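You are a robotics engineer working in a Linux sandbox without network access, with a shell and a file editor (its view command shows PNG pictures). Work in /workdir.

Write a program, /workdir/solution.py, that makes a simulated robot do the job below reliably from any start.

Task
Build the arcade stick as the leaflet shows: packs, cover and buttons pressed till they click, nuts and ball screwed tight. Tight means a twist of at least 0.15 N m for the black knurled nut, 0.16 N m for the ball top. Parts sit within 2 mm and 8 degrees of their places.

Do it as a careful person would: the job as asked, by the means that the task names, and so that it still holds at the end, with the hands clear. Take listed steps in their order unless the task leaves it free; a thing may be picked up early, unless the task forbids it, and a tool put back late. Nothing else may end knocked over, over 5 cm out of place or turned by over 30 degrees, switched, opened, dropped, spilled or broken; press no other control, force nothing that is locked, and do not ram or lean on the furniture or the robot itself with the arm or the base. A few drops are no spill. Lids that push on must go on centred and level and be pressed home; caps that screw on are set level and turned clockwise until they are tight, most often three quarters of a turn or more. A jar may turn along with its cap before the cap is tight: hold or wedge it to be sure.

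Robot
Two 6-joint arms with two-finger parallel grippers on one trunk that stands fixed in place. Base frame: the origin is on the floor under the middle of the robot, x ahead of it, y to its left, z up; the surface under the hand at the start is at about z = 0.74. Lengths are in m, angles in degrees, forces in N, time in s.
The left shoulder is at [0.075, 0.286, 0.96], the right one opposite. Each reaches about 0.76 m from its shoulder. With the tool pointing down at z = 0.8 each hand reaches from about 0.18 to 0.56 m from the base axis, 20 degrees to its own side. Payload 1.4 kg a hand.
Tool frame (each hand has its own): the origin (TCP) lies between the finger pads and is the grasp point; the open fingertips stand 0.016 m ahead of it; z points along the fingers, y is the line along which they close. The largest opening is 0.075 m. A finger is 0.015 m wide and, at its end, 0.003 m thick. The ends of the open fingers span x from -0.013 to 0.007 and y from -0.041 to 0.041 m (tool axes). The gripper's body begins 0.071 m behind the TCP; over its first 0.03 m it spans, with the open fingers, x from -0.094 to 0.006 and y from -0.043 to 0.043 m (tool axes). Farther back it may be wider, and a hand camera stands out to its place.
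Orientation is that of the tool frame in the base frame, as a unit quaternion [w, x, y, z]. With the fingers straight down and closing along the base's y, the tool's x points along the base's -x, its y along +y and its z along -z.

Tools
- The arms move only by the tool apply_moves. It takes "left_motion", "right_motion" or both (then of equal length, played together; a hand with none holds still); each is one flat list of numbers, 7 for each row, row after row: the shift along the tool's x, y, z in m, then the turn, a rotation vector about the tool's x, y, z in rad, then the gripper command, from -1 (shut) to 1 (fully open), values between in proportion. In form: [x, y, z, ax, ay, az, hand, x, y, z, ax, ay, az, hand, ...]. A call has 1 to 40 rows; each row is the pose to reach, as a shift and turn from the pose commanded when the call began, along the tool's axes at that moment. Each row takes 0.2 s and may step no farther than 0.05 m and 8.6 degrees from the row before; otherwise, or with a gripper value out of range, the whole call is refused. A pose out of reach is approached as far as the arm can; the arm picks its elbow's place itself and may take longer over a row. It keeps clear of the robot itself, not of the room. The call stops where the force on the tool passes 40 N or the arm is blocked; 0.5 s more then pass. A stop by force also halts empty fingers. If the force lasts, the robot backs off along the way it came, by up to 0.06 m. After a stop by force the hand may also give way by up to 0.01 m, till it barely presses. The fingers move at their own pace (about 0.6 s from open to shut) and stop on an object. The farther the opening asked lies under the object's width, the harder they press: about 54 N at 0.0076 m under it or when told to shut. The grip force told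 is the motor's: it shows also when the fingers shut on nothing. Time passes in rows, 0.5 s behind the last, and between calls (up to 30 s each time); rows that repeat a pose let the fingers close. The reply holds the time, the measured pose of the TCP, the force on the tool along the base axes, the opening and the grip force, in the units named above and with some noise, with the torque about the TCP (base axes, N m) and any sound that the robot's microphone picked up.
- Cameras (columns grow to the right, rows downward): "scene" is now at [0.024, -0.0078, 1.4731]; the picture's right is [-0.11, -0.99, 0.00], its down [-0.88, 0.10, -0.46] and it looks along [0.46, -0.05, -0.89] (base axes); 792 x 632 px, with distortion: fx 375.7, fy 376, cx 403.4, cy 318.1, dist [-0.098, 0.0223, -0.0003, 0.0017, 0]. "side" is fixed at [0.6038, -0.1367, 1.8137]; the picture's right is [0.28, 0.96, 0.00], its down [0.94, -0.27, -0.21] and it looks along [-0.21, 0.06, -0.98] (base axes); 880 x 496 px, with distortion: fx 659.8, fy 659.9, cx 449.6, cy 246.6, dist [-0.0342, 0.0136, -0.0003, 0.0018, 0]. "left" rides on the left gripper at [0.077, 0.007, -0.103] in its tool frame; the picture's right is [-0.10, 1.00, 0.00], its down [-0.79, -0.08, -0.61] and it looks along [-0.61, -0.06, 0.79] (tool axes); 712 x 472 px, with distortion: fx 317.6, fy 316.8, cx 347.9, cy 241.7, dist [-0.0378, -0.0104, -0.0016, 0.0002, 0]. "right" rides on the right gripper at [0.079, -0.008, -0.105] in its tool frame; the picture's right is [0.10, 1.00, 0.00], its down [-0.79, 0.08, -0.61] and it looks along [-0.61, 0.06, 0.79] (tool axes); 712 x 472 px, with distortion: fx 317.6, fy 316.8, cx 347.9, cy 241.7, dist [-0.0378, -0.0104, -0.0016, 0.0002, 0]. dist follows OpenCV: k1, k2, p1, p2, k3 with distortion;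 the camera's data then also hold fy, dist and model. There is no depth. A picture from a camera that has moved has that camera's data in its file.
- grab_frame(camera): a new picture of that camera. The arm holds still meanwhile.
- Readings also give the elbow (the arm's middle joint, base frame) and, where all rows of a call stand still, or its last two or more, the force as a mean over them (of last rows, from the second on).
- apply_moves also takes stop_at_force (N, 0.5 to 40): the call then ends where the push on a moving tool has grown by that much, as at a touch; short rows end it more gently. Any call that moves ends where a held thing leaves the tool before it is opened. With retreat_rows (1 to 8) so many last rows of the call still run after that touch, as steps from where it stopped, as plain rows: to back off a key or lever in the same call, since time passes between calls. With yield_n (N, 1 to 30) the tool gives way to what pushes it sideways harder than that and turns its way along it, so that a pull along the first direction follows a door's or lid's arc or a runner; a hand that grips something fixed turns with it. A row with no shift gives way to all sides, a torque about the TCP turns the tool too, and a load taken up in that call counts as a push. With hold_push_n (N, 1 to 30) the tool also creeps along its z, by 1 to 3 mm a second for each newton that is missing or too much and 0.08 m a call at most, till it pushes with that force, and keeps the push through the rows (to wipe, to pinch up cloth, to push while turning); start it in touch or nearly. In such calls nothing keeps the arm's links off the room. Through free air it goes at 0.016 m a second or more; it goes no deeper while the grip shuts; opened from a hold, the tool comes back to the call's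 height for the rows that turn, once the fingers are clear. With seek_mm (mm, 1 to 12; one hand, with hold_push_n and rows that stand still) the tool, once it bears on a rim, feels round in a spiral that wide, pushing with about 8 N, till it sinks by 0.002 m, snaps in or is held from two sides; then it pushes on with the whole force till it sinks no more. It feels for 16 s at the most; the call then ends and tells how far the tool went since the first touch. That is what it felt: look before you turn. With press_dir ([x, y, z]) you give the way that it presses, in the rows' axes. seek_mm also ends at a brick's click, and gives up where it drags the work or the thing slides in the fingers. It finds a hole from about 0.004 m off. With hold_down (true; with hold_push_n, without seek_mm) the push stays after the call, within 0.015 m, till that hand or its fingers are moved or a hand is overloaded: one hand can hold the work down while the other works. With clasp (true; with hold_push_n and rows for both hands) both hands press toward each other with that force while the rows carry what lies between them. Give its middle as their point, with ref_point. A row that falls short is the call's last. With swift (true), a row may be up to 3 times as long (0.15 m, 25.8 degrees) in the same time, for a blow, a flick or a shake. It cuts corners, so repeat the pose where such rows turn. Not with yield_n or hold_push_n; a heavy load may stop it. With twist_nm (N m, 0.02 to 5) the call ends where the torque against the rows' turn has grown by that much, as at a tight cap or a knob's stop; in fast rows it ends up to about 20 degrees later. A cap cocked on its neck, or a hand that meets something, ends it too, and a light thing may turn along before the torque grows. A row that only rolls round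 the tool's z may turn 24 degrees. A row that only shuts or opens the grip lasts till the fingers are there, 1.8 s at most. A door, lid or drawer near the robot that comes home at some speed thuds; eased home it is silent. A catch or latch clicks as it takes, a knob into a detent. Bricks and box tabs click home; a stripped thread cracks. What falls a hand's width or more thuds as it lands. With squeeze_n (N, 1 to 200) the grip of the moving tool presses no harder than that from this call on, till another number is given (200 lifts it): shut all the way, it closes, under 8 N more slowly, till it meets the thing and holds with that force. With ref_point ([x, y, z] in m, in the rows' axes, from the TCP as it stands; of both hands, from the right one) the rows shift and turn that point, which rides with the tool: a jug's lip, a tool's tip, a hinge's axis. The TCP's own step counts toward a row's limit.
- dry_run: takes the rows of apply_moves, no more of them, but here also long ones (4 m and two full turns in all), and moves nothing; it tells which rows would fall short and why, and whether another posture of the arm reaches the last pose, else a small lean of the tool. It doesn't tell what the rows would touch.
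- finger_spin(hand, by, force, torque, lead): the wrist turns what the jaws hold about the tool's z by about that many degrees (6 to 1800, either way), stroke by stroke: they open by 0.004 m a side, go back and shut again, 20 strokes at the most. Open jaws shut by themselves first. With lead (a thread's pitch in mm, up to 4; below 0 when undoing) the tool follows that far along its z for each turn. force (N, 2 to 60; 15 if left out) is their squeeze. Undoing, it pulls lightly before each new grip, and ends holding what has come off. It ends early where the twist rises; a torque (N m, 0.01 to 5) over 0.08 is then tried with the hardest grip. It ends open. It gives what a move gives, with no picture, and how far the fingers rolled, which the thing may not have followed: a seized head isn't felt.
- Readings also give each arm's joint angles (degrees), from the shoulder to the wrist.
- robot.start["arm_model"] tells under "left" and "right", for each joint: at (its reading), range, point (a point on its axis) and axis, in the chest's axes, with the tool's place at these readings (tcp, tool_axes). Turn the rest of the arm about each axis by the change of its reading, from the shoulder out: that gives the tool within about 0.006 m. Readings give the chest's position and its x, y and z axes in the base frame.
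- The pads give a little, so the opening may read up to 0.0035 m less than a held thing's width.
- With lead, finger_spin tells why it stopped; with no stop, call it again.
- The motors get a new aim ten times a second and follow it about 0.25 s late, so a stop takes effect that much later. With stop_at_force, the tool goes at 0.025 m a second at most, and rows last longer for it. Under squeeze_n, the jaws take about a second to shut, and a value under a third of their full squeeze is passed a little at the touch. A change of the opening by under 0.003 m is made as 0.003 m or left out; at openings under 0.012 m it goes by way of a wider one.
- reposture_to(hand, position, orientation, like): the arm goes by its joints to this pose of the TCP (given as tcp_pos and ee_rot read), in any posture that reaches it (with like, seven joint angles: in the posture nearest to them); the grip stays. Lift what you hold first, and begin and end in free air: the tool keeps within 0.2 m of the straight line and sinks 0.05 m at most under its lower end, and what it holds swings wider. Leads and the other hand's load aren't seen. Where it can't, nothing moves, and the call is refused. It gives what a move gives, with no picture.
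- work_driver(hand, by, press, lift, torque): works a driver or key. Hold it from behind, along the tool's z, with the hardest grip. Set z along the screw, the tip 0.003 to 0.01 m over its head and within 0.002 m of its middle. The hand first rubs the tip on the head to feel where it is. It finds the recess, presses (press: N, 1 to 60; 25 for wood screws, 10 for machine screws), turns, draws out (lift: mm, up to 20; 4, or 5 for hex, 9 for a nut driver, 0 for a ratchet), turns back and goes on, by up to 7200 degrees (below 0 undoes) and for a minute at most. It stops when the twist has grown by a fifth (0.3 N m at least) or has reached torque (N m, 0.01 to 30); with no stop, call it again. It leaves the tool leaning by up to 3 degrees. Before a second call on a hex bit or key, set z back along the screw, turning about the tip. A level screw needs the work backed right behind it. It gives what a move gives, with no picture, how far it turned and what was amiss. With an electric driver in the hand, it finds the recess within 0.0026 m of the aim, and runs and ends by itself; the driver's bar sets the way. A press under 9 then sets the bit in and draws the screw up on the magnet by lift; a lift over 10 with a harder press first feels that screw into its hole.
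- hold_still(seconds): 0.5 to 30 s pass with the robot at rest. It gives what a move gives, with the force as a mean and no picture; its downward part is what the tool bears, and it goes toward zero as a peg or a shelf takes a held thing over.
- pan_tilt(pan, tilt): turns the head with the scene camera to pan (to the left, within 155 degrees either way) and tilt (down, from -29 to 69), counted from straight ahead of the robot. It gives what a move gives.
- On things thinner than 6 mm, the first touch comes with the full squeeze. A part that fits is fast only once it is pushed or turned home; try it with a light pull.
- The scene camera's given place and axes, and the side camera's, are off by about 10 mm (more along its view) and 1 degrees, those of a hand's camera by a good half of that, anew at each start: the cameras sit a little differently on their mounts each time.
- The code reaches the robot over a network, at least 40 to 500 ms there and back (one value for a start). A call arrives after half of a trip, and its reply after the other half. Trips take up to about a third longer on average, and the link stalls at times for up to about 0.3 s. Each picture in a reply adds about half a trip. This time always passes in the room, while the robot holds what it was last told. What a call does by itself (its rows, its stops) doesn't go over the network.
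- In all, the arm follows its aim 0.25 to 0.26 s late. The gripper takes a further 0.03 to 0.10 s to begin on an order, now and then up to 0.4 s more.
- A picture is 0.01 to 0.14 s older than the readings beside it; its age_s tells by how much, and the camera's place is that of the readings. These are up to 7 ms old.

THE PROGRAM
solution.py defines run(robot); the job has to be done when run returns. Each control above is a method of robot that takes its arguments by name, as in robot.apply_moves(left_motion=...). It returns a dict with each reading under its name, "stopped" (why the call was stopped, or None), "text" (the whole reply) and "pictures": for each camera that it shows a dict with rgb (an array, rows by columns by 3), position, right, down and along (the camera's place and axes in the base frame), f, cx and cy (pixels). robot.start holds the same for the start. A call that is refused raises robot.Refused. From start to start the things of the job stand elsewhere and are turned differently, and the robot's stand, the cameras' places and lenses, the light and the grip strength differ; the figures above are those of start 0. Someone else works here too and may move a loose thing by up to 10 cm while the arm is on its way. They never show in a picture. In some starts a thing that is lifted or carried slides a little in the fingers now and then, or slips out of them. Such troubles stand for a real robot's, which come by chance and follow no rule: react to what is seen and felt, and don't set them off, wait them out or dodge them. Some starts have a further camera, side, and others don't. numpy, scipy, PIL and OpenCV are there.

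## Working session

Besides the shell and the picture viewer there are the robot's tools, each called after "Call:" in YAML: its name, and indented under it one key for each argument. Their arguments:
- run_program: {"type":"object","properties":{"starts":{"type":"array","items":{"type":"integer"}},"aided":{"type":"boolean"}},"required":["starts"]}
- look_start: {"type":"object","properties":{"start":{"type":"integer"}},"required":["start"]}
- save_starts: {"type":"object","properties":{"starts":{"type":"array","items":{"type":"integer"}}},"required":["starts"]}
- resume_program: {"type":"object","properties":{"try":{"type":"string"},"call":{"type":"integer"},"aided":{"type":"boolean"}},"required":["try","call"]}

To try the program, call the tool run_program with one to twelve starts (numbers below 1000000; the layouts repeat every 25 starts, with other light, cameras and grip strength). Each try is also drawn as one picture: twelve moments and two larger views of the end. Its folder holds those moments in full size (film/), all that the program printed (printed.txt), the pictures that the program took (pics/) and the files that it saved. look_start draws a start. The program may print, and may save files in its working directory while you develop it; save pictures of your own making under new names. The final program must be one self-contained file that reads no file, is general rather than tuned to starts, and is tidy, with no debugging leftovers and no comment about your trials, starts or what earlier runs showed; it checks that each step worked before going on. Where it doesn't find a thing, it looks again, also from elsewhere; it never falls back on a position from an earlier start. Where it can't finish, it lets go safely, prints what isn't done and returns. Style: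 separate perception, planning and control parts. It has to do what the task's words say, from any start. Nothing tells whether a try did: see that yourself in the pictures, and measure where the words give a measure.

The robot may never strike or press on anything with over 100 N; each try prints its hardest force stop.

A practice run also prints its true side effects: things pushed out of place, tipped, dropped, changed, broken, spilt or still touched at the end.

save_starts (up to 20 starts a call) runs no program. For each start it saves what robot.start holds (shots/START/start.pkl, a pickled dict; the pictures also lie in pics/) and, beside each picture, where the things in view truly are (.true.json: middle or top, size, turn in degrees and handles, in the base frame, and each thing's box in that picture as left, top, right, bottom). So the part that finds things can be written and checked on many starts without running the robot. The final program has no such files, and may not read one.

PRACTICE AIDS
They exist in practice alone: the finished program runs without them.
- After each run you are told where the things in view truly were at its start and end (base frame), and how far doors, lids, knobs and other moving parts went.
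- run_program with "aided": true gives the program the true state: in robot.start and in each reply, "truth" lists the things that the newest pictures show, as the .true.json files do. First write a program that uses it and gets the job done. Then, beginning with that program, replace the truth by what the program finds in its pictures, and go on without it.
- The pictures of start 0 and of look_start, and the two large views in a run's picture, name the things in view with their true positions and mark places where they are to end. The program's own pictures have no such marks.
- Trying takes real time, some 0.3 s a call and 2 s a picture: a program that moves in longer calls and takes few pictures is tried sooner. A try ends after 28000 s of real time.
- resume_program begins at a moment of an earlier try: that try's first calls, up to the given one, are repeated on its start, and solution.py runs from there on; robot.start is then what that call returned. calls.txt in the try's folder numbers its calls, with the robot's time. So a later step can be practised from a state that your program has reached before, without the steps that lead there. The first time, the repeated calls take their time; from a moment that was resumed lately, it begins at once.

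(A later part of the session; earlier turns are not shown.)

```bash
cd /workdir; cat src/l_job.py; cat src/g_world.py
```

```text
# ======================================================================================================================
# The job: building
# ======================================================================================================================

ATTEMPTS = 10
NUDGES = np.array([(1, 0, 0), (-1, 0, 0), (0, 1, 0), (0, -1, 0)]) * 0.8 * MM
SEATED_WITHIN = 2.5 * MM
LEAST_SURETY = 0.25


class Builder:
    def __init__(self, robot):
        self.robot, self.world = robot, World()
        self.crew = Crew(robot, self.world)
        self.scout = Scout(robot, self.world, self.crew)
        self.mounted, self.tries, self.nudges = {}, Counter(), itertools.cycle(NUDGES)

    def route(self, part, step):
        return Route(self.world, self.crew.planners, part, step)

    # Getting a part into the hand -------------------------------------------------------------------------------------

    def take(self, part, route):
        """Hovers over the part and looks at it afresh till the grasp stands; gives the hand that took it, and the grasp."""
        kind, grasp = part.kind, route.grasp()
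        for _ in range(4):
            if grasp is None:
                break
            hand = self.crew.use(grasp.hand)
            say("take", kind.name, grasp.hand, "cost %.1f" % grasp.cost, "lean %.0f" % angle_between(axis_of(grasp.tool), -Z), "width", grasp.width, "rough", grasp.is_rough)  # dev
            hand.approach(grasp.tool, HOVER, grasp.opening)
            if not self.scout.examine(hand.look(), part) or part.kind is not kind:
                raise Mishap(f"the {kind.name} is no longer where it was")
            planned, grasp = grasp, route.grasp(favoured=grasp)
            if grasp is not None and planned.is_like(grasp.hand, grasp.tool):
                hand.pick(part, grasp)
                return hand, grasp
        part.setbacks += 1
        raise Mishap(f"no hand can take the {kind.name}")

    def set_down(self, hand, route):
        choice = route.to_station(hand.name, inverse(hand.in_hand), hand.width)
        if not np.isfinite(choice.cost):
            choice = route.to_mat(hand.name, hand.spheres(hand.width + 2 * RELEASE_GAP))
        if not np.isfinite(choice.cost):
            raise Mishap(f"there is no room to set the {hand.part.kind.name} down")
        say("set down", place_of(choice.tool) / MM, "cost %.1f" % choice.cost, "lean %.0f" % angle_between(axis_of(choice.tool), -Z), "tilt %.0f" % angle_between(axis_of(choice.tool @ hand.in_hand), Z))  # dev
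        hand.approach(choice.tool, 0.025)
        hand.glide(moved(choice.tool, -3 * MM * Z), step=4 * MM)
        hand.let_go("loose", hand.load)
        hand.rise()

    def empty_hands(self):
        hand = self.crew.holder()
        if hand is not None:
            self.crew.use(hand.name)
            self.set_down(hand, self.route(hand.part, next(step for step in LEAFLET_STEPS if step.kind is hand.part.kind)))

    def fetch(self, step):
        """Gets a part for the step into a hand that can put it on its seat, if need be by way of the mat."""
        for _ in range(5):
            part = self.scout.locate(step.kind, self.world.case @ step.seat)
            route = self.route(part, step)
            hand, grasp = self.take(part, route)
            hand.check_hold()
            if not grasp.is_rough and (self.scout.show(hand) if step.kind is BALL else hand.surety > LEAST_SURETY):
                held = hand.name, inverse(hand.in_hand), hand.width
                cost = route.to_seat(*held).cost
                if cost < REGRASP_COST or cost < route.to_station(*held).cost:
                    return hand, route
            self.set_down(hand, route)
        raise Mishap(f"the {step.kind.name} could not be turned the right way")

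    # Putting it on its seat -------------------------------------------------------------------------------------------

    def hover(self, hand, route, step):
        """Brings the part over its seat and sees how it sits in the fingers; gives the pose that it is to come down to."""
        for _ in range(3):
            choice = route.to_seat(hand.name, inverse(hand.in_hand), hand.width)
            if not np.isfinite(choice.cost):
                break
            frame = moved(choice.tool @ hand.in_hand, -step.let_go * Z)
            say("hover", "cost %.1f" % choice.cost, "lean %.0f" % angle_between(axis_of(choice.tool), -Z))  # dev
            hand.approach(choice.tool, step.entry - step.let_go + 0.016)
            if hand.check_hold():
                return frame
        raise Mishap(f"the {step.kind.name} has slid in the fingers")

    def insert(self, hand, step, frame):
        """Lowers the held part into its seat; tells whether it went in."""
        fastening, heights, clicks = step.fastening, step.stages(), hand.arm.clicks
        for top, bottom in zip(heights, heights[1:]):
            hand.lower(frame, top, bottom)
            height = offset_of(hand.load, frame)[2]
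            say("lowered", "to %.1f" % (bottom / MM), offset_of(hand.load, frame) / PU, hand.arm.reply[hand.name + "_wrist_force"])  # dev
            if height > bottom + 3.5 * MM:
                break
        if height > step.caught or not hand.has_width():
            return False
        if isinstance(fastening, Thread):
            hand.wind(hand.planner.first_stroke(hand.part, moved(frame, step.let_go * Z), hand.in_hand, hand.width + 2 * RELEASE_GAP))
            return hand.is_held_down()
        if isinstance(fastening, Snap) and fastening.while_held:
            hand.push(fastening.force, clicks)
            return hand.arm.clicks > clicks
        return True

    def mount(self, step):
        hand, route = self.fetch(step)
        part, clicks = hand.part, hand.arm.clicks
        for nudge in (np.zeros(3), np.zeros(3), next(self.nudges)):
            frame = self.hover(hand, route, step)
            if self.insert(hand, step, moved(frame, nudge)):
                self.mounted[step], part.turned = part, 0.0
                hand.let_go("mounted", self.world.case @ step.seat)
                part.is_fast = isinstance(step.fastening, Snap) and hand.arm.clicks > clicks
                hand.rise(HOVER + step.entry / 2)
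                return
            hand.rise(step.entry + 0.016 - offset_of(hand.load, frame)[2])
        raise Mishap(f"the {step.kind.name} did not go in")

    def unmount(self, step):
        part = self.mounted.pop(step)
        part.state, part.is_fast = "loose", False

    # Making it fast ---------------------------------------------------------------------------------------------------

    def press(self, part, step):
        """Presses on the part with the shut fingertips till it clicks."""
        hand, tool = self.crew.best(lambda hand: hand.planner.pressing_pose(part, hand.arm.joints), f"press the {part.kind.name}")
        clicks = hand.arm.clicks
        say("press", hand.name, "lean %.0f" % angle_between(axis_of(tool), -Z))  # dev
        hand.approach(tool, step.let_go + 12 * MM, 0)
        hand.glide(moved(tool, (step.let_go + 7 * MM) * Z), settle=True)
        hand.glide(moved(tool, (step.let_go - 9 * MM) * Z), step=4 * MM)
        hand.push(step.fastening.force, clicks)
        part.is_fast = hand.arm.clicks > clicks
        hand.rise()

    def screw(self, part, thread):
        """Turns the part down its thread, stroke by stroke, till it has withstood the twist again and again."""
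        hand, tools = self.crew.best(lambda hand: hand.planner.best_stroke(part, thread), f"turn the {part.kind.name}")
        opening, stops = thread.width * MM + 2 * STROKE_GAP, 0
        say("screw", hand.name, "sweep", STROKE_STEP * (len(tools) - 1), "lean %.0f" % angle_between(axis_of(tools[0]), -Z))  # dev
        hand.approach(tools[0], 0.045, opening)
        hand.look()
        hand.come_down(tools[0], 0.025, opening)
        while not part.is_fast and part.turned < 2 * thread.length:
            angle, withstood = hand.stroke(tools, thread)
            part.turned, stops = part.turned + angle, stops + 1 if withstood else 0
            part.is_fast = stops >= (2 if part.turned > 0.8 * thread.length else 5)
            watch(hand, part)  # dev
        hand.grip(opening)
        hand.rise(0.045)
        self.scout.check_case()

    def is_seated(self, part, within=SEATED_WITHIN):
        """Looks whether the part lies on its seat, and from elsewhere if that is not plain."""
        eyes = []
        for _ in range(3):
            picture = self.scout.face(place_of(part.frame), CLOSE_VIEW + 0.015, 45, eyes, part).look()
            eyes.append(picture.eye)
            if height_on_seat(picture, part) < within:
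                return True
        return False

    # The steps --------------------------------------------------------------------------------------------------------

    def take_stock(self, step):
        """Finds out how things stand after a mishap."""
        self.empty_hands()
        self.scout.check_case()
        if step in self.mounted and not self.is_seated(self.mounted[step], step.caught):
            self.unmount(step)
        if self.tries[step] % 3 == 0:
            self.scout.find_parts_afresh()

    def carry_out(self, step):
        """Does one step of the leaflet, or what is left of it after a mishap."""
        self.tries[step] += 1
        if self.tries[step] > 1:
            self.take_stock(step)
        if step not in self.mounted:
            self.mount(step)
        part = self.mounted[step]
        if isinstance(step.fastening, Thread):
            self.screw(part, step.fastening)
        for _ in range(2):
            if isinstance(step.fastening, Snap) and not part.is_fast:
                self.press(part, step)
        if not (part.is_fast if isinstance(step.fastening, Snap) else self.is_seated(part)):
            self.unmount(step)
            raise Mishap(f"the {part.kind.name} is not home on its seat")
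        if step.fastening and not part.is_fast:
            print(f"not sure: the {part.kind.name} is down on its seat, but the fingers slip before it feels tight")

    def persist(self, action, *arguments):
        """Takes an action up again after each mishap; tells whether it got done."""
        for _ in range(ATTEMPTS):
            try:
                action(*arguments)
                return True
            except (Mishap, self.robot.Refused) as mishap:
                print(f"mishap: {mishap}")
                say("MISHAP", mishap)  # dev
                self.crew.recover()
        return False

    def build(self):
        steps = list(LEAFLET_STEPS)
        if self.persist(self.scout.survey):
            while steps and self.persist(self.carry_out, steps[0]):
                steps.pop(0)
        self.persist(self.empty_hands)
        self.persist(self.crew.park)
        print("not done: " + ", ".join(step.kind.name for step in steps) if steps else "The arcade stick is built.")


def run(robot):
    Builder(robot).build()
# ======================================================================================================================
# What is known of the bench
# ======================================================================================================================

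@dataclass(eq=False)
class Part:
    """A part is loose, held or mounted. `views` are the close views of it where it lies, and `rivals` other poses that
    they allow; `unseen` are the directions in which a ball's bore may yet be; `turned` is how far it has been screwed."""
    kind: Kind
    frame: np.ndarray
    state: str = "loose"
    views: list = field(default_factory=list)
    rivals: list = field(default_factory=list)
    support: float = 0.0
    setbacks: int = 0
    turned: float = 0.0
    is_fast: bool = False
    unseen: np.ndarray = field(default_factory=lambda: spread_directions(500))


@dataclass
class Obstacle:
    """Surfaces are exactly known and may be approached closely; all else is better given room."""
    shape: Shape
    frame: np.ndarray
    margin: float = 1.5 * MM
    is_surface: bool = False

    def __post_init__(self):
        corners = carry(self.frame, self.shape.corners)
        self.low, self.high, self.inward = corners.min(0), corners.max(0), inverse(self.frame)


def inside_by(area, points):
    """How far points lie inside a rectangle; below zero outside it."""
    return np.minimum(points[..., :2] - area[0], area[1] - points[..., :2]).min(-1)


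class World:
    """The bench is placed by where the case is first found. The case itself may get pushed about on it."""

    def __init__(self):
        self.bench, self.case, self.leaflet, self.washer_place = None, None, None, None
        self.grounds, self.props, self.parts, self.blanks, self.last_places, self.raised_hands = [], [], [], [], {}, {}

    def set_bench(self, case):
        self.bench, self.case, self.leaflet, stand = case, case, case @ LEAFLET_POSE, case @ STAND_POSE
        self.washer_place = place_of(stand) * [1, 1, 0] + WASHER_STAND_TOP * Z
        self.grounds = [Obstacle(MAT, case, 1 * MM, True), Obstacle(TABLE, case, 1 * MM, True), Obstacle(STAND_FOOT, stand)]
        self.props = [Obstacle(PEGS, case), Obstacle(CARD, case, 2 * MM), Obstacle(STAND_PIN, stand)]

    def move_case(self, case):
        say("CASE MOVED", offset_of(case, self.case) / PU, offset_of(case, self.bench) / PU)  # dev
        for part in self.parts:
            if part.state == "mounted":
                part.frame = case @ inverse(self.case) @ part.frame
        self.case = case

    def uprights(self):
        """What stands up from the bench, the case first."""
        if self.case is None:
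            return []
        return [Obstacle(CASE_BODY, self.case, 1 * MM, True), Obstacle(CASE_STUDS, self.case),
                Obstacle(LEAFLET, self.leaflet, 5 * MM), *self.props]

    def on_bench(self, points):
        return carry(inverse(self.bench), points)

    def inside_case(self, points):
        return inside_by(CASE_AREA, carry(inverse(self.case), points))

    def obstacles(self, hand=None, but=None):
        found = [Obstacle(part.kind.shape, part.frame) for part in self.parts if part is not but and part.state != "held"]
        for other in SIDES:
            if hand not in (None, other):
                found.append(Obstacle(PARKED_ARM, pose(place=shoulder_of(other)), 20 * MM))
                if other in self.raised_hands:
                    found.append(Obstacle(WHOLE_HAND, self.raised_hands[other], 12 * MM))
        return self.grounds + self.uprights() + found

    def floor(self, point):
        """The height of what lies under a point."""
        if self.inside_case(point) > 0:
            return CASE_TOP
        if norm((point - self.washer_place)[:2]) < 6 * MM:
            return WASHER_STAND_TOP
        return MAT_TOP if inside_by(MAT_AREA, self.on_bench(point)) > 0 else TABLE_TOP

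    def resting(self, kind, attitude, point):
        """The pose of a part that is turned so and rests on what lies under the point."""
        return pose(attitude[:3, :3], np.r_[point[:2], self.floor(point) + kind.shape.depth(attitude)])

    def at_mat_edge(self, kind, point):
        return abs(inside_by(MAT_AREA, self.on_bench(point))) < kind.shape.radius + 8 * MM

    def views_needed(self, part):
        """One close view will do for a part that stands on a level place; one on its side is seen from all round."""
        if part.kind is not BALL and part.frame[2, 2] < 0.35:
            return 3
        return 2 if part.kind is BALL or part.frame[2, 2] < 0.998 or self.at_mat_edge(part.kind, place_of(part.frame)) else 1

    def stretches(self):
        """Places whose surroundings together cover the table, the far ones first."""
        places = grid((0.19, 0.03, -0.13), np.linspace(0.4, -0.46, 6), [0.0]).reshape(3, 6, 3)
        places[1] = places[1, ::-1]
        return carry(self.bench, places.reshape(-1, 3))

    def loose_parts(self):
        return [part for part in self.parts if part.state == "loose"]

    def lose(self, part):
        self.parts.remove(part)
        self.last_places[part.kind] = place_of(part.frame)

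    def forget_loose_parts(self):
        self.parts, self.blanks = [part for part in self.parts if part.state != "loose"], []

    def parts_at(self, point):
        return [part for part in self.parts
                if part.state != "held" and part.kind.shape.distance(carry(inverse(part.frame), point)) < 2 * MM]

    def is_blank(self, kind, point):
        """Whether a close look has shown that no such part is there."""
        return any(other is kind and norm(place - point) < 0.015 for other, place in self.blanks)

    def lacking(self, parts):
        """The kinds that the leaflet calls for beyond the given parts."""
        return list((Counter(step.kind for step in LEAFLET_STEPS) - Counter(part.kind for part in parts)).elements())

    def lookalikes(self, kind):
        unmounted = self.lacking(part for part in self.parts if part.state == "mounted")
        return [kind] + [other for group in LOOKALIKES if kind in group for other in group
                         if other is not kind and other in unmounted]

    def hulls(self, but=None, unchecked=True):
        """The corners of each convex piece of the parts."""
        return [carry(part.frame, piece.corners) for part in self.parts for piece in part.kind.shape.pieces
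                if part is not but and (unchecked or part.views or part.state != "loose")]
```

```bash
cd /workdir; cat src/k_scout.py; cat src/d_things.py
```

```text
# ======================================================================================================================
# The job: finding the case and the parts
# ======================================================================================================================

HEAD_POSES = [(0, 58), (15, 52), (-15, 52), (0, 66)]
CLOSE_VIEW, WIDE_VIEW = 0.155, 0.26


class Crew:
    """The two hands. One works while the other keeps out of its way."""

    def __init__(self, robot, world):
        self.hands = {name: Hand(robot, name, world) for name in SIDES}
        self.planners = {name: hand.planner for name, hand in self.hands.items()}

    def use(self, name):
        for other in self.hands.values():
            if other.name != name:
                other.park()
        return self.hands.get(name)

    def park(self):
        self.use(None)

    def recover(self):
        for hand in self.hands.values():
            if not hand.is_parked():
                hand.recover()

    def other(self, hand):
        return next(other for other in self.hands.values() if other is not hand)

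    def holder(self):
        return next((hand for hand in self.hands.values() if hand.part is not None), None)

    def best(self, propose, what):
        """The hand that has the better proposal, and its pose."""
        choice = min((propose(hand) for hand in self.hands.values()), key=cost_of)
        if not np.isfinite(choice.cost):
            raise Mishap(f"no hand can {what}")
        return self.use(choice.hand), choice.tool


class Scout:
    """Keeps the world up to date: it takes pictures where they are needed."""

    def __init__(self, robot, world, crew):
        self.robot, self.world, self.crew = robot, world, crew
        self.head_poses = itertools.cycle(HEAD_POSES)

    def scene_picture(self):
        """A picture of the whole bench, with its camera placed by the case. The first one tells where the case is."""
        self.crew.park()
        for pan, tilt in itertools.islice(self.head_poses, len(HEAD_POSES)):
            self.robot.pan_tilt(pan=pan, tilt=tilt)
            picture = Picture(self.robot.grab_frame(camera="scene")["pictures"]["scene"])
            guess = search_case(picture, picture.free, shift(0.475, 0, CASE_TOP), 0.25, range(-6, 7, 3))
            fit = fit_pose(CASE_FACE, [(picture, picture.free)], guess, belief(15, 1), reaches=(3, 2, 2))
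            say("case", place_of(fit.frame) / MM, "support %.2f" % fit.support)  # dev
            if self.world.case is None and fit.support > 0.4:
                self.world.set_bench(standing(fit.frame))
                note("case", case=self.world.case)  # dev
            if self.world.case is not None and gap(fit.frame, self.world.case)[0] < 0.05:
                picture.camera = self.world.case @ inverse(fit.frame) @ picture.camera
                self.world.leaflet = find_leaflet(picture, self.world.bench)
                note("scene", picture=picture)  # dev
                return picture
        raise Mishap("the case was not found")

    def find_parts_afresh(self):
        picture = self.scene_picture()
        self.world.forget_loose_parts()
        find_parts(self.world, picture, self.world.lacking(self.world.parts), 0.15)

    def survey(self):
        """Finds the case and the parts roughly, and calibrates each arm on the case."""
        self.find_parts_afresh()
        for name in SIDES:
            hand = self.crew.use(name)
            for posture in hand.planner.practice_views(hand.arm.joints, 6):
                hand.go_by_joints(posture)
                hand.look()
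            if len(hand.calibration.sightings) < 4:
                raise Mishap(f"the {name} hand's camera did not find the case")

    def face(self, target, distance, slant, avoid=(), but=None):
        """Brings the camera of the handier hand to bear on a point."""
        hand, tool = self.crew.best(lambda hand: hand.planner.viewpoint(target, hand.arm.joints, distance, slant, Z, avoid, but),
                                    "look there")
        hand.go(tool, FULL_OPENING)
        return hand

    def check_case(self):
        self.face(place_of(self.world.case), WIDE_VIEW, 15).look(case_in_doubt=True)

    def examine(self, picture, part):
        """Brings a loose part and its neighbours up to date from a close view; tells whether the part is there."""
        overview = Overview(self.world, picture)
        there = identify(overview, part)
        for other in self.world.loose_parts():
            if other is not part and not other.views and other in self.world.parts and shows_well(picture, other, part):
                if not identify(overview, other) and other.support < 0.4:
                    self.world.parts.remove(other)
        return there

    def inspect(self, part):
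        """Looks at a loose part from close by, and again from elsewhere unless it plainly stands there."""
        part.views, eyes, misses = [], [], 0
        while misses < 3 and len(eyes) < 5:
            picture = self.face(place_of(part.frame), CLOSE_VIEW + part.kind.shape.radius, 28, eyes, part).look()
            eyes.append(picture.eye)
            if not self.examine(picture, part):
                misses += 1
            elif not part.rivals and len(part.views) >= self.world.views_needed(part):
                break
        if not part.views:
            self.world.blanks.append((part.kind, place_of(part.frame)))
            self.world.lose(part)

    def confirmed(self, kind, seat):
        """Inspects the loose parts that may be of this kind, till one is."""
        while True:
            candidates = [part for part in self.world.loose_parts()
                          if part.kind is kind or not part.views and part.kind in self.world.lookalikes(kind)]
            if not candidates:
                return None
            part = min(candidates, key=lambda part: (part.kind is not kind, part.setbacks, gap(part.frame, seat)[0]))
            self.inspect(part)
            if part.views and part.kind is kind:
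                return part

    def search_pictures(self, kind):
        """Pictures of where such a part was last, of the whole bench, and of each stretch of it from close by."""
        last_places = [self.world.last_places.pop(kind)] if kind in self.world.last_places else []
        yield from self.wide_views(last_places)
        yield self.scene_picture(), 0.15
        yield from self.wide_views(self.world.stretches())

    def wide_views(self, places):
        for place in places:
            try:
                yield self.face(np.r_[place[:2], self.world.floor(place)], WIDE_VIEW, 10).look(), 0.3
            except Mishap:
                self.crew.recover()

    def locate(self, kind, seat):
        """A loose part of this kind that has just been seen from close by."""
        part, pictures = self.confirmed(kind, seat), self.search_pictures(kind)
        while part is None:
            picture, least_score = next(pictures, (None, None))
            if picture is None:
                self.world.forget_loose_parts()
                raise Mishap(f"no {kind.name} was found")
            find_parts(self.world, picture, self.world.lacking(self.world.parts), least_score)
            part = self.confirmed(kind, seat)
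        return part

    def show(self, hand):
        """Shows the held ball to the other hand's camera to find its bore; tells whether it was found."""
        viewer, part = self.crew.other(hand), hand.part
        for _ in range(3):
            showing = hand.planner.showing_pose(hand.in_hand, hand.arm.joints, hand.spheres())
            if showing.tool is None:
                break
            hand.go(showing.tool)
            part.frame, self.world.raised_hands[hand.name] = hand.load, hand.tool
            view = viewer.planner.viewpoint(place_of(part.frame), viewer.arm.joints, 0.2, 20, -axis_of(part.frame))
            if view.tool is None:
                break
            viewer.go(view.tool, FULL_OPENING)
            picture = viewer.look()
            in_front = [hull for hull in hand.hulls()
                        if norm(hull.mean(0) - picture.eye) < norm(place_of(part.frame) - picture.eye) - 8 * MM]
            found = find_bore(part, picture, picture.without(in_front, 4), 10 * MM)
            hand.in_hand = pose((inverse(hand.tool) @ part.frame)[:3, :3], place_of(hand.in_hand))
            viewer.park()
            if found:
                return True
        return False
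# ======================================================================================================================
# The hand and the things of the job (dimensions in mm)
# ======================================================================================================================

TABLE_TOP, MAT_TOP, WASHER_STAND_TOP, CASE_TOP = 0.740, 0.748, 0.7567, 0.798
FINGERTIP = 16 * MM
FINGER_RIDGE = np.array([[4.95, 2.79, 16.2], [5.09, 7.62, -11.25], [5.6, 22.1, -47.35]]) * MM
FINGER_BACK = np.array([[4.93, 0.06, 15.95], [-5.99, 0.1, 16.0], [-18.61, 0.08, 1.85], [-41.5, 1.57, -24.0]]) * MM


def finger_outline(opening):
    """The edges of the dark fingers that stand out against the room in the hand's own camera."""
    edges = []
    for side, (line, outward) in itertools.product((1, -1), ((FINGER_RIDGE, Y), (FINGER_BACK, -Y))):
        line = (line + opening / 2 * Y) * [1, side, 1]
        edges.append(edge_samples(line[:-1], line[1:], 2.5 * MM, outward=side * outward, tint=-BRIGHT, sort=MARK))
    return Shape([], edges)


def hand_hulls(opening):
    """Convex pieces that cover the fingers and the gripper's body in the hand's own camera."""
    sections = [[(x, y, z) for x in (front, back) for y in (-0.3, thick)] for front, back, thick, z in
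                ((5.3, -6.5, 3.1, 16.5), (5.5, -30, 7.9, -11), (9, -75, 30, -64))]
    fingers = [(np.vstack(sections[i:i + 2]) * MM + opening / 2 * Y) * [1, side, 1] for i in (0, 1) for side in (1, -1)]
    return fingers + [block(110, 130, -85, -58, at=(-43, 0)).corners]


def finger_spheres():
    """Spheres (x, y, z, radius) that fill the finger whose pad lies in the plane y = 0."""
    spheres = []
    for z in (14.6, 11, 6, 0, -7, -15, -25, -37, -50, -62):
        radius = np.interp(z, (-53, -11, 16), (24.7, 7.6, 2.8)) / 2
        front, back = 6 - radius, np.interp(z, (-62, -41, 2, 16), (-82, -57, -19, -6.5)) + radius
        spheres += [(x, radius, z, radius) for x in np.linspace(back, front, int((front - back) / (radius + 2.5)) + 2)]
    return np.array(spheres) * MM


FINGER_SPHERES = finger_spheres()
BODY_SPHERES = np.array([(x, y, -88, 21) for x in (-79, -56, -33, -10) for y in (-33, -11, 11, 33)]
                        + [(-100, y, -70, 9) for y in (-40, -20, 0, 20, 40)]
                        + [(-44, 0, -125, 44), (-44, 0, -175, 47), (-44, 0, -235, 52), (15, 0, -120, 17),
                           (45, 0, -115, 17), (78, 0, -104, 28)]) * MM


def hand_spheres(opening):
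    finger = FINGER_SPHERES + [0, opening / 2, 0, 0]
    return np.vstack([finger, finger * [1, -1, 1, 1], BODY_SPHERES])


LARGE_HOLES = [(-4, -8), (10, -45), (10, -82), (4, -119), (-42, -8), (-28, -45), (-28, -82), (-34, -119)]
SMALL_HOLES = [(62, -45), (62, -82), (62, -119)]
BATTERY_BAY, ENCODER_BAY, COVER_PLACE, LEVER_HOLE = (62, 103), (62, 48), (62, 76.5), (-28, 92)
STUDS = [(14, 92), (-70, 92)]

CASE_HOLES = ([circle(24) * 15 + at for at in LARGE_HOLES] + [circle(24) * 12 + at for at in SMALL_HOLES]
              + [rectangle(21.6, 21.6) + LEVER_HOLE, rectangle(14.5, 24.5) + BATTERY_BAY, rectangle(14.5, 21.5) + ENCODER_BAY])
CASE_STRIPE, CASE_RIM = rectangle(2.1, 72) + (-75.8, -57.5), rectangle(95, 150)
CASE_FACE = Shape([], [*[mark(hole, 0, -BRIGHT, spacing=5) for hole in CASE_HOLES],
                       mark(CASE_STRIPE, 0, -Y, spacing=8), mark(CASE_RIM, 0, BRIGHT, spacing=8)])
CASE_BODY = Shape([block(190, 300, -50, 0)])
CASE_STUDS = Shape([block(5, 5, 0, 12, at) for at in STUDS])
CASE_RAILS = [rectangle(20, 3) + (62, y) for y in (20, 133)]

# The bench, in the frame that the case has at first: the mat's and the table's outlines and what stands on them.
CASE_AREA, MAT_AREA, TABLE_AREA = np.array([[[-95, -150], [95, 150]], [[-176, -370], [124, 370]],
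                                            [[-201, -555], [330, 485]]]) * MM
MAT = Shape([block(300, 740, -58, -50, (-26, 0))], tint=-BRIGHT, spacing=10)
TABLE = Shape([block(546, 1300, -100, -58, (72, -165))], spacing=100)
PEGS = Shape([block(6, 6, -50, -41, (-64, y)) for y in (195, 315)])
STAND_FOOT, STAND_PIN, STAND_POSE = Shape([rod(10, -50, -41.5)]), Shape([rod(5.5, -41.5, -37.5)]), shift(-0.064, 0.255)
CARD = Shape([block(12, 86, -50, -4, (120, 325))])
LEAFLET, LEAFLET_POSE = Shape([block(60, 424, -10, 305, (25, 0))], spacing=100), shift(0.135, 0, -0.05) @ turn(Y, 33)
LEAFLET_SIDES = Shape([], [edge_samples(level(rectangle(0, 212)[1:3], 5), level(rectangle(0, 212)[1:3], 90), 6 * MM,
                                        outward=[Y, -Y], tint=BRIGHT, sort=MARK)])
CHEST = Shape([block(320, 860, 800, 856), block(120, 120, 856, 1500)], spacing=100)
SHOULDER, PARKED_ARM = Shape([rod(58, -100, 70)], spacing=100), Shape([rod(75, -80, 300)], spacing=100)
WHOLE_HAND = Shape([block(205, 125, -320, -60, (4, 0)), block(85, 95, -60, 16, (-32, 0))], spacing=100)


ANY_LEAN = np.arange(0, 360, 7.5)
CORNER_FIRST = np.add.outer([0, 90, 180, 270], np.arange(22.5, 68, 3.75)).ravel()


def pinch(bite, leans):
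    """Poses of the tool whose fingertips pass the origin by `bite` mm, turned from pointing up by `leans`."""
    return turn(Y, leans) @ shift(0.3 * bite * MM, 0, bite * MM - FINGERTIP)


def pinches(height, bite, width, closings=np.eye(4), cost=0.0, leans=ANY_LEAN):
    """Grasps that shut on a point of a part's axis."""
    frames = shift(z=height * MM) @ products(closings, pinch(bite, leans))
    return [(frame, width * MM, cost) for frame in frames]


class Kind:
    """A sort of part: its shape, how it may be grasped, the spins that leave it as it was, and how it can rest."""

    def __init__(self, name, colour, shape, grasps, spins, rests, label=None, flips=np.eye(4)):
        self.name, self.colour, self.label, self.shape, self.rests = name, colour, label, shape, rests
        self.shape_over_case = shape.untinted() if colour in ("white", "black") else shape
        self.period, self.is_round = 360 / spins, spins > 2
        self.spins = products(flips, turn(Z, np.arange(spins) * self.period))
        frames, widths, costs = map(np.array, zip(*grasps))
        free = np.ones(len(frames), bool)
        for width in np.unique(widths):
            spheres, chosen = hand_spheres(width + 2 * MM), widths == width
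            free[chosen] = (shape.distance(carry(frames[chosen], spheres[:, :3])) - spheres[:, 3]).min(1) > 0
        self.grasps, self.widths, self.costs = frames[free], widths[free], costs[free]

    def turn_between(self, first, second):
        return gap(first @ self.spins, second)[1].min()


UPRIGHT, ON_END, ON_SIDE, UPSIDE_DOWN = np.eye(4), turn(Y, 90), turn(X, 90), turn(X, 180)
BOTH_WAYS, CROSSWISE, FLATWISE = turn(Z, [0, 180]), turn(Z, [90, 270]), turn(X, [90, 270])
TINTS = {name: np.array(tint) / 2 for name, tint in dict(
    red=(1, -0.6, -0.4), orange=(0.8, 0, -0.8), yellow=(0.45, 0.45, -0.9), green=(-0.7, 1, -0.3),
    blue=(-0.8, 0, 0.8), purple=(0.25, -0.9, 0.65), white=2 * BRIGHT).items()}


def button(colour, hole):
    pieces = [lathe((hole - 1.5, -14.5), (hole - 0.35, -12.6), (hole - 0.35, 6.5)), rod(hole + 1.45, 6.5, 9.6),
              lathe((hole - 2.7, 9.6), (hole - 2.7, 12.6), (0.7 * hole - 2, 13.9), (2, 14.5))]
    grasps = pinches(8, 4, 2 * hole + 3) + pinches(8, 7, 2 * hole + 3, cost=-0.3)
    return Kind(f"{colour} button", colour, Shape(pieces, tint=TINTS[colour]), grasps, 24, [UPRIGHT, turn(Y, 85), UPSIDE_DOWN])


def pack(name, length, colour, stripe):
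    shape = Shape([block(length - 0.3, 27.5, -9, 8.8)], [mark(rectangle(4, 11) + (length / 2 - 6.2, 0), 8.8, TINTS[stripe])],
                  TINTS[colour])
    grasps = (pinches(5, 3, 28, BOTH_WAYS) + pinches(5, 3, length, CROSSWISE, 0.5) + pinches(0, 4, 28, BOTH_WAYS, 0.5)
              + pinches(0, 4, length, CROSSWISE, 1) + pinches(0, 4, 18, FLATWISE, 1)
              + pinches(7.5, 1.5, length, CROSSWISE, 1, CORNER_FIRST))
    return Kind(name, colour, shape, grasps, 1, [UPRIGHT, ON_SIDE, inverse(ON_SIDE), UPSIDE_DOWN], stripe)


def bore(radius, z, facing=1):
    return mark(circle(16) * radius, z, -BRIGHT, facing)


BALL_RADIUS = 17.5
BATTERY = pack("battery pack", 48, "blue", "red")
ENCODER = pack("encoder", 42, "purple", "white")
COVER = Kind("bay cover", "black", Shape([block(120.6, 41.8, -7, 6.9)], spacing=4),
             [grasp for x in (0, -22, 22, -44, 44) for grasp in pinches(2, 4, 42, shift(x * MM), (x / 40) ** 2)], 2, [UPRIGHT])
LEVER = Kind("lever unit", "grey",
             Shape([block(40, 40, -34.5, -8), block(104, 54, -8, -6), rod(4.55, -6, 25.3), rod(2.6, 25.3, 34.3)],
                   [mark(circle(12) * 3 + (x, 0), -6, -BRIGHT) for x in (-42, 42)], spacing=4),
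             pinches(15, 9, 9, turn(Z, np.arange(0, 180, 15))), 2, [UPRIGHT])
NUT = Kind("knurled nut", "black",
           Shape([rod(6, -7, -3), lathe((10.2, -3), (10.9, -2), (10.9, 6), (10.2, 7))], [bore(2.5, 7), bore(2.5, -7, -1)], -BRIGHT),
           pinches(2, 5, 22) + pinches(2, 3, 22, cost=0.5) + pinches(3, 1.5, 22, cost=1.5, leans=CORNER_FIRST)
           + pinches(-0.5, 1.5, 22, cost=2.5, leans=CORNER_FIRST) + pinches(0, 2.5, 14, FLATWISE, 2, (0, 7.5)),
           24, [UPRIGHT, ON_END, turn(Y, 42), UPSIDE_DOWN])
SLEEVE = Kind("shaft sleeve", "white", Shape([rod(6.85, -14.5, 14.5)], [bore(4.8, 14.5), bore(4.8, -14.5, -1)]),
              pinches(5, 7, 14) + pinches(0, 4, 14, cost=0.5) + pinches(0, 1.5, 14, cost=1, leans=CORNER_FIRST)
              + pinches(0, 2, 29, FLATWISE, 2, (0, 7.5)),
              24, [UPRIGHT, ON_END], flips=turn(X, [0, 180]))
WASHER = Kind("dust washer", "black", Shape([rod(19, -1, 1)], [mark(circle(16) * 7.5, 1, 0 * BRIGHT)]),
              pinches(0, 3.5, 38) + pinches(0, -0.3, 38, cost=3), 24, [UPRIGHT])
BALL = Kind("ball top", "red", Shape([ball(BALL_RADIUS, -17.1)], tint=TINTS["red"]),
            pinches(0, 8, 35) + pinches(0, 4, 35, cost=1.5) + pinches(0, 8, 35, turn(X, [-40, -20, 20, 40]), 0.7), 24, [UPRIGHT, ON_END])
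BUTTONS = {colour: button(colour, 15) for colour in ("red", "yellow", "green", "blue")}
BUTTONS.update({colour: button(colour, 12) for colour in ("white", "orange")})
SEARCH_ORDER = [(BALL, BUTTONS["red"]), (BATTERY, BUTTONS["blue"]), (ENCODER,), (BUTTONS["green"],), (BUTTONS["yellow"],),
                (BUTTONS["orange"],), (COVER,), (BUTTONS["white"],), (LEVER,), (NUT, WASHER), (SLEEVE,)]
LOOKALIKES = [(BALL, BUTTONS["red"]), (BATTERY, BUTTONS["blue"]), (NUT, WASHER), (SLEEVE, BUTTONS["white"])]


@dataclass
class Snap:
    """A part that is pushed home till it clicks: while it is held, or afterwards with the fingertips."""
    force: float
    while_held: bool = False


@dataclass
class Thread:
    """A part that is screwed on by about `length` degrees, till it withstands `twist` (N m), a good way above tight.

    The fingers take it at `height` on its axis with `bite` (mm). Under `squeeze` they slip before the thread strips.
    """
    length: float
    twist: float
    height: float
    bite: float
    width: float
    squeeze: float


class Step:
    """One part's place on the case, and heights above that place in mm: coming down, the part meets its counterpart at
    `entry` and is safely in below `caught`; the hand aims as low as `lowest`, and lets go at `let_go`. The part may
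    arrive tipped up by one of `tilts`."""

    def __init__(self, kind, at, z, entry, caught, lowest, let_go, fastening=None, yaw=0, tilts=(0,)):
        self.kind, self.fastening, self.tilts = kind, fastening, tilts
        self.seat = shift(at[0] * MM, at[1] * MM, z * MM) @ turn(Z, yaw)
        self.entry, self.caught, self.lowest, self.let_go = entry * MM, caught * MM, lowest * MM, let_go * MM

    def stages(self):
        """The heights through which the part is lowered, with a check at each."""
        top = self.entry + 4 * MM
        return np.linspace(top, self.lowest, int((top - self.lowest) / (11.5 * MM)) + 2)

    def arrivals(self):
        """The poses in which the part may be let go, tipped about its near lower edge."""
        hinge = carry(self.seat, self.kind.shape.corners).min(0)
        return shift(z=self.let_go) @ about(hinge, turn(Y, np.negative(self.tilts))) @ self.seat


LEAFLET_STEPS = [
    Step(BATTERY, BATTERY_BAY, 1, 8, 12, 2, 0, Snap(12, while_held=True), yaw=90),
    Step(ENCODER, ENCODER_BAY, 1, 8, 12, 2, 0, Snap(12, while_held=True), yaw=90),
    Step(COVER, COVER_PLACE, 7, 10, 4.5, -2, 1, Snap(26), yaw=90, tilts=(0, 5, 10, 15)),
    Step(LEVER, LEVER_HOLE, 8, 27, 3.5, -3, 0),
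    *[Step(NUT, at, 10, 9, 13, 2, 5, Thread(2200, 0.26, 2, 4, 22, 200)) for at in STUDS],
    Step(SLEEVE, LEVER_HOLE, 17, 40, 23, 10, 10),
    Step(WASHER, LEVER_HOLE, 4, 29, 20, 7, 7),
    Step(BALL, LEVER_HOLE, 51, 9, 13, 2, 6, Thread(2200, 0.25, 2, 9, 35, 25)),
    *[Step(BUTTONS[colour], at, -6.5, 21, 14, 10, 10, Snap(14)) for colour, at in zip(
        "white orange white red yellow green blue green blue red yellow".split(), SMALL_HOLES + LARGE_HOLES)]]
```

```bash
cd /workdir; cat src/b_arm.py | sed -n 1,74p; cat dev/state.py; cat dev/p2.sh; cat dev/t_plan.py; grep -h "pull" runs/018_*/say.txt | awk '{printf "%s ", $0; print ""}' | cut -c1-70 | head -40
```

```text
# ======================================================================================================================
# Model of the arms
# ======================================================================================================================

SIDES = {"left": 1.0, "right": -1.0}
JOINT_LIMITS = np.array([[-148, 173], [-88, 118], [2, 175], [-88, 88], [2, 178], [-118, 118]], float)
UPPER_ARM, FOREARM, FOREARM_BEND, WRIST, HAND, FINGER_BEND = 0.264, 0.245, 0.06, 0.074, 0.1663, 0.044
SHOULDER_ARM = 0.02
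FULL_OPENING = 0.075
POINTING_DOWN = turn(Y, 180)
LINK_MASSES = np.array([1.2, 1.0, 0.45, 0.35, 0.7])


def shoulder_of(hand):
    return np.array([0.06, 0.3 * SIDES[hand], 0.96])


def tool_pose(place, yaw, pitch=0.0):
    """The fingers point down, leaning away from the hand's camera by `pitch`."""
    return pose(place=place) @ turn(Z, yaw) @ turn(Y, -np.asarray(pitch, float)) @ POINTING_DOWN


def chain(hand, joints):
    """The tool's pose, and a point on each joint's axis and its direction."""
    side, q = SIDES[hand], np.moveaxis(np.asarray(joints, float), -1, 0)
    links = [(shoulder_of(hand), -side * Z, q[0]), (SHOULDER_ARM * X, Y, q[1]), (UPPER_ARM * Z, Y, q[2] - 90),
             (FOREARM * X + FOREARM_BEND * Z, Y, q[3]), (WRIST * X, side * Z, q[4] - 90), (HAND / 2 * X, -side * X, q[5])]
    frame, points, axes = np.eye(4), [], []
    for offset, axis, angle in links:
        frame = frame @ pose(place=offset) @ turn(axis, angle)
        points.append(place_of(frame))
        axes.append(frame[..., :3, :3] @ axis)
    tool = frame @ shift(HAND / 2) @ turn(Y, 90) @ shift(FINGER_BEND)
    return tool, np.stack(points, -2), np.stack(axes, -2)


def solve_joints(hand, tool):
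    """The joint angles that give a pose of the tool; NaN where it is too far away."""
    side, along, across = SIDES[hand], axis_of(tool), axis_of(tool, 0)
    wrist = place_of(tool) - HAND * along - FINGER_BEND * across - shoulder_of(hand)
    heading = np.arctan2(wrist[..., 1], wrist[..., 0])
    outward = np.stack([np.cos(heading), np.sin(heading), 0 * heading], -1)
    sideways = np.cross(Z, outward)
    yaw = np.arcsin(np.clip(dot(along, sideways), -1, 1))
    pitch = np.arctan2(-along[..., 2], dot(along, outward))
    pitch = np.where(pitch < -np.pi / 2, pitch + 2 * np.pi, pitch)
    out, up = dot(wrist, outward) - SHOULDER_ARM - WRIST * np.cos(pitch), wrist[..., 2] + WRIST * np.sin(pitch)
    forearm = np.hypot(FOREARM, FOREARM_BEND)
    cosine = (out ** 2 + up ** 2 - UPPER_ARM ** 2 - forearm ** 2) / (2 * UPPER_ARM * forearm)
    bend = np.arccos(np.where(abs(cosine) <= 1, cosine, np.nan))
    shoulder = np.arctan2(out, up) - np.arctan2(forearm * np.sin(bend), UPPER_ARM + forearm * np.cos(bend))
    elbow = bend + np.arctan2(FOREARM_BEND, FOREARM)
    unrolled = -np.sin(pitch)[..., None] * outward - np.cos(pitch)[..., None] * Z
    roll = np.arctan2(dot(np.cross(unrolled, across), along), dot(unrolled, across))
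    return np.stack([-side * heading, shoulder, elbow, pitch - shoulder - elbow + np.pi / 2,
                     np.pi / 2 + side * yaw, -side * roll], -1) / DEG


def jacobian(hand, joints):
    """Shift and turn of the tool (rows) for a radian of each joint (columns)."""
    tool, points, axes = chain(hand, joints)
    return np.swapaxes(np.concatenate([np.cross(axes, place_of(tool)[..., None, :] - points), axes], -1), -1, -2)


def gravity_torques(hand, joints):
    tool, points, axes = chain(hand, joints)
    gripper = place_of(tool @ shift(-0.03, 0, -0.095))
    centres = np.stack([points[..., 1:3, :].mean(-2), points[..., 2:4, :].mean(-2), points[..., 4, :],
                        points[..., 5, :], gripper], -2)
    moments = np.cross(centres[..., None, :, :] - points[..., None, :], -9.81 * LINK_MASSES[:, None] * Z)
    borne = np.arange(1, 6) >= np.arange(6)[:, None]
    return (dot(moments, axes[..., None, :]) * borne).sum(-1)


exec(open('dev/lib.py').read()); exec(open('src/i_planning.py').read())
def state(name,call,steps):
    """World (truth of the run's first pictures, improved by fits) and planners at a call of a run."""
    r=Run(name); W=World(); W.set_bench([l for l in r.L if l['tag']=='case'][0]['case']); M=to_mine(r); PL={}
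    for h in SIDES:
        l=[l for l in r.looks if l['hand']==h][0]; c=Calibration(h,inverse(chain(h,l['joints'])[0])@l['told'])
        for l in r.looks:
            if l['call']<=call and l['hand']==h and l['seen']: c.add_camera(l['joints'],l['travel'],*l['seen'][:2])
        PL[h]=Planner(W,c)
    seen={}
    for c,T in r.truths.items():
        if c<=call:
            for t in T:
                try: k=kind_of(t['name'])
                except IndexError: continue
                p=carry(M,np.array(t['centre']))
                if W.inside_case(p)<0 and p[2]<.79: seen[k.name,tuple((p[:2]/.02).round())]=(k,p,t,c)
    for st in LEAFLET_STEPS[:steps]: W.parts.append(Part(st.kind,W.case@st.seat,'mounted'))
    for k,p,t,c in sorted(seen.values(),key=lambda v:-v[3]):
        if k in W.lacking(W.parts) and not W.parts_at(p):
            fr=pose(turn(Z,t['yaw']+{BATTERY:180,ENCODER:180,LEVER:90}.get(k,0))[:3,:3],p)
            for f in r.L:
                if f['tag']=='fit' and f['call']<=call and f['kind']==k.name and norm(place_of(f['frame'])-p)<.012: fr=f['frame']
            W.parts.append(Part(k,fr))
    return r,W,PL
export OMP_NUM_THREADS=1 OPENBLAS_NUM_THREADS=1; s=$1; shift; (python3 $s 0 2 "$@" > /tmp/o0 2>&1 & python3 $s 1 2 "$@" > /tmp/o1 2>&1; wait); sort -s -n -k1,1 /tmp/o0 /tmp/o1
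exec(open('dev/lib.py').read()); exec(open('src/i_planning.py').read())
IDS=sum([pickle.load(open('dev/id%d.pkl'%i,'rb')) for i in (0,1)],[])
def truth_world(s,rng):
    T=TR[s]; w=[t for t in T if 'washer' in t['name']][0]['centre']; W=World(); C=shift(w[0]+.065,w[1]-.255,CASE_TOP); W.set_bench(C); W.leaflet=W.leaflet@shift(y=.012*(s in(8,19,23)))
    for t in T:
        k=kind_of(t['name']); yaw=t['yaw']+{BATTERY:180,ENCODER:180,LEVER:90}.get(k,0); fr=turn(Z,yaw); c=np.array(t['centre'])
        if t['tilt']>70 or k is BALL: fr=turn(Z,rng.uniform(0,360))@turn(Y,t['tilt'])
        elif t['tilt']>3:
            l=W.on_bench(c); d=np.r_[l[:2]-MAT_AREA[0],MAT_AREA[1]-l[:2]]; out=np.array([-X,-Y,X,Y])[d.argmin()]; fr=turn(np.cross(Z,out),t['tilt'])@fr
        for o in IDS:
            if o['s']==s and o['centre']==t['centre'] and o['ok'] and o['kind']==k.name and not (k is BALL and t['tilt']<50): fr=W.case@o['frame']; c=place_of(fr)
        W.parts.append(Part(k,pose(fr[:3,:3],c)))
    return W
if __name__=='__main__':
  for s in (list(range(25)) if len(sys.argv)<4 else list(map(int,sys.argv[3:])))[int(sys.argv[1])::int(sys.argv[2])]:
    rng=np.random.default_rng(s); W=truth_world(s,rng); PL={h:Planner(W,Calibration(h,shift(.078,0,-.104))) for h in SIDES}; t0=time.time(); out=[]
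    for p in PL.values(): p.calibration.terms[6:]=0; p.calibration.terms[18]=rng.normal()*.012
    for st in LEAFLET_STEPS:
        ps=[p for p in W.parts if p.kind is st.kind and p.state=='loose']
        if not ps: W.parts.append(Part(st.kind,W.case@st.seat,'mounted')); continue
        p=ps[0]; txt=st.kind.name.split()[-1 if st.kind in (NUT,SLEEVE,WASHER,COVER) else 0][:3]+':'; plain=True
        if min(pl.viewpoint(place_of(p.frame),PARKED,.17,28,but=p).cost for pl in PL.values())>6: txt+='BADVIEW '; plain=False
        for n in range(6):
            R=Route(W,PL,p,st); g=R.grasp()
            if g is not None and (g.is_rough or g.opening-g.width<.009): txt+='tight'+('ROUGH%.1f '%g.cost if g.is_rough else ' '); plain=False
            if g is None: txt+='NOGRASP(seat %s)'%[round(float(c.min()),1) for c in R.seat_costs.values()]; plain=False; break
            G=inverse(p.frame)@g.tool; d=seat=R.to_seat(g.hand,G,g.width)
            if g.is_rough: d=R.to_station(g.hand,G,g.width)
            elif seat.cost>REGRASP_COST: d=min(seat,R.to_station(g.hand,G,g.width),key=cost_of)
            if not np.isfinite(d.cost): txt+='NODEST'; plain=False; break
            a,b=angle_between(axis_of(g.tool),-Z),angle_between(axis_of(d.tool),-Z); txt+=f"{g.hand[0].upper()}{a:.0f}>{b:.0f} "; plain&=n==0 and max(a,b)<25
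            p.frame=d.tool@inverse(G)
            if d is seat:
                if st.kind is COVER: txt+='off%.0f tilt%.0f '%(G[0,3]/MM,angle_between(axis_of(p.frame),Z)); plain=False
                break
            p.frame=moved(p.frame,-1.5*MM*Z)
        if st.kind is BALL and g is not None:
            c=PL[g.hand].showing_pose(inverse(G),PARKED,hand_spheres(.035)); o=[h for h in SIDES if h!=g.hand][0]; W.raised_hands[g.hand]=c.tool; p.state='held'; fr=c.tool@inverse(G)
            v=PL[o].viewpoint(place_of(fr),PARKED,.2,20,-axis_of(fr)); W.raised_hands.clear(); txt+='show z%.2f %.0f '%(c.tool[2,3],angle_between(place_of(v.tool@shift(.078,0,-.104))-place_of(fr),-axis_of(fr))); plain=False
        p.frame=W.case@st.seat; p.state='mounted'
        if isinstance(st.fastening,Thread):
            c=min((pl.best_stroke(p,st.fastening) for pl in PL.values()),key=cost_of); txt+='['+c.hand[0]+('%d@%.0f]'%((len(c.tool)-1)*5,angle_between(axis_of(c.tool[0]),-Z)) if c.tool is not None else 'NONE]'); plain&=c.tool is not None and len(c.tool)>40
        if isinstance(st.fastening,Snap) and not st.fastening.while_held:
            c=min((pl.pressing_pose(p,PARKED) for pl in PL.values()),key=cost_of); a=angle_between(axis_of(c.tool),-Z); txt+='p%.0f'%a+('' if np.isfinite(c.cost) else 'NONE'); plain&=a<25 and np.isfinite(c.cost)
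        if not plain and (len(sys.argv)>3 or 'NO' in txt or 'tight' in txt or 'BAD' in txt or txt.count('>')>2): out.append(txt)
    print(s,'%.0fs'%(time.time()-t0),' '.join(out),flush=True)
134 257s pull 9.333196469529902 [5.8, 2.9, -1.1] 
141 268s pull 0.6258764547188989 [4.5, 3.6, -7.6] 
228 485s pull 1.8049023374369089 [3.2, -0.2, -7.0] 
362 789s pull 0.5206999342431962 [-7.2, 2.8, -8.7] 
150 300s pull 1.310142107076251 [4.4, 6.2, -0.7] 
231 487s pull 0.6293187533997768 [-2.0, -4.0, -5.4] 
355 777s pull 1.8615255589483626 [-1.8, -0.5, -10.0] 
165 335s pull -1.0482843267944908 [-4.1, -2.7, -1.9] 
342 629s pull 1.9346046102025616 [3.7, 2.5, -1.7] 
485 949s pull 4.710866603076291 [-1.5, -1.6, 0.3] 
545 1076s pull 7.914727410847755 [5.7, 4.7, 1.0] 
552 1092s pull 10.848092281650734 [0.3, 0.4, -0.9] 
559 1108s pull -9.883080205011385 [-4.4, -6.2, -9.3] 
138 245s pull 0.4235280338732439 [-3.4, 3.1, -8.2] 
217 408s pull 1.124308566196719 [1.0, 1.5, -10.2] 
366 720s pull 1.622452064900748 [-1.1, -1.6, -8.2] 
133 264s pull 1.8248309912879401 [2.3, -0.4, -8.5] 
208 425s pull 1.0268374266471092 [-0.1, 1.6, -8.5] 
329 701s pull 1.4415017122137996 [1.9, -0.7, -8.5] 
146 313s pull 1.603855863643866 [0.6, 1.0, -5.5] 
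221 496s pull 1.6827878689914533 [-0.3, 1.2, -7.0] 
346 791s pull 0.2577237721838044 [-6.5, 6.8, -10.1] 
157 325s pull 1.507514467515958 [2.5, -0.3, -10.8] 
232 498s pull 1.1482248664217432 [2.0, -0.7, -11.8] 
356 800s pull 1.2409248742895063 [0.5, 1.1, -11.2] 
150 274s pull 1.1682739607613568 [-10.8, 6.1, 1.1] 
227 430s pull 1.8894336439592152 [1.9, 0.8, -7.1] 
356 689s pull 1.3527542892199929 [-1.9, 0.8, -9.3] 
149 288s pull 0.48066079731512446 [0.2, -0.7, -7.6] 
226 467s pull 0.9100019346386379 [-1.8, 0.2, -9.5] 
345 724s pull 0.812690507185021 [-2.2, 0.0, -10.0] 
196 404s pull 1.4710564657270941 [3.8, -2.2, -6.2] 
276 583s pull 0.5441962916120646 [-1.5, 2.1, -8.7] 
405 884s pull 1.2166928174263125 [-1.9, 1.5, -7.7] 
136 257s pull 0.7651294612001092 [3.3, -2.1, -2.7] 
218 435s pull 1.2897119120052203 [-2.6, -2.4, -3.5] 
340 710s pull 0.8192789193977035 [-5.3, 1.7, -7.8] 
130 252s pull 1.1956732090981914 [0.9, -0.2, -10.9] 
310 692s pull 1.088645740915939 [2.3, 0.4, -8.3] 
```

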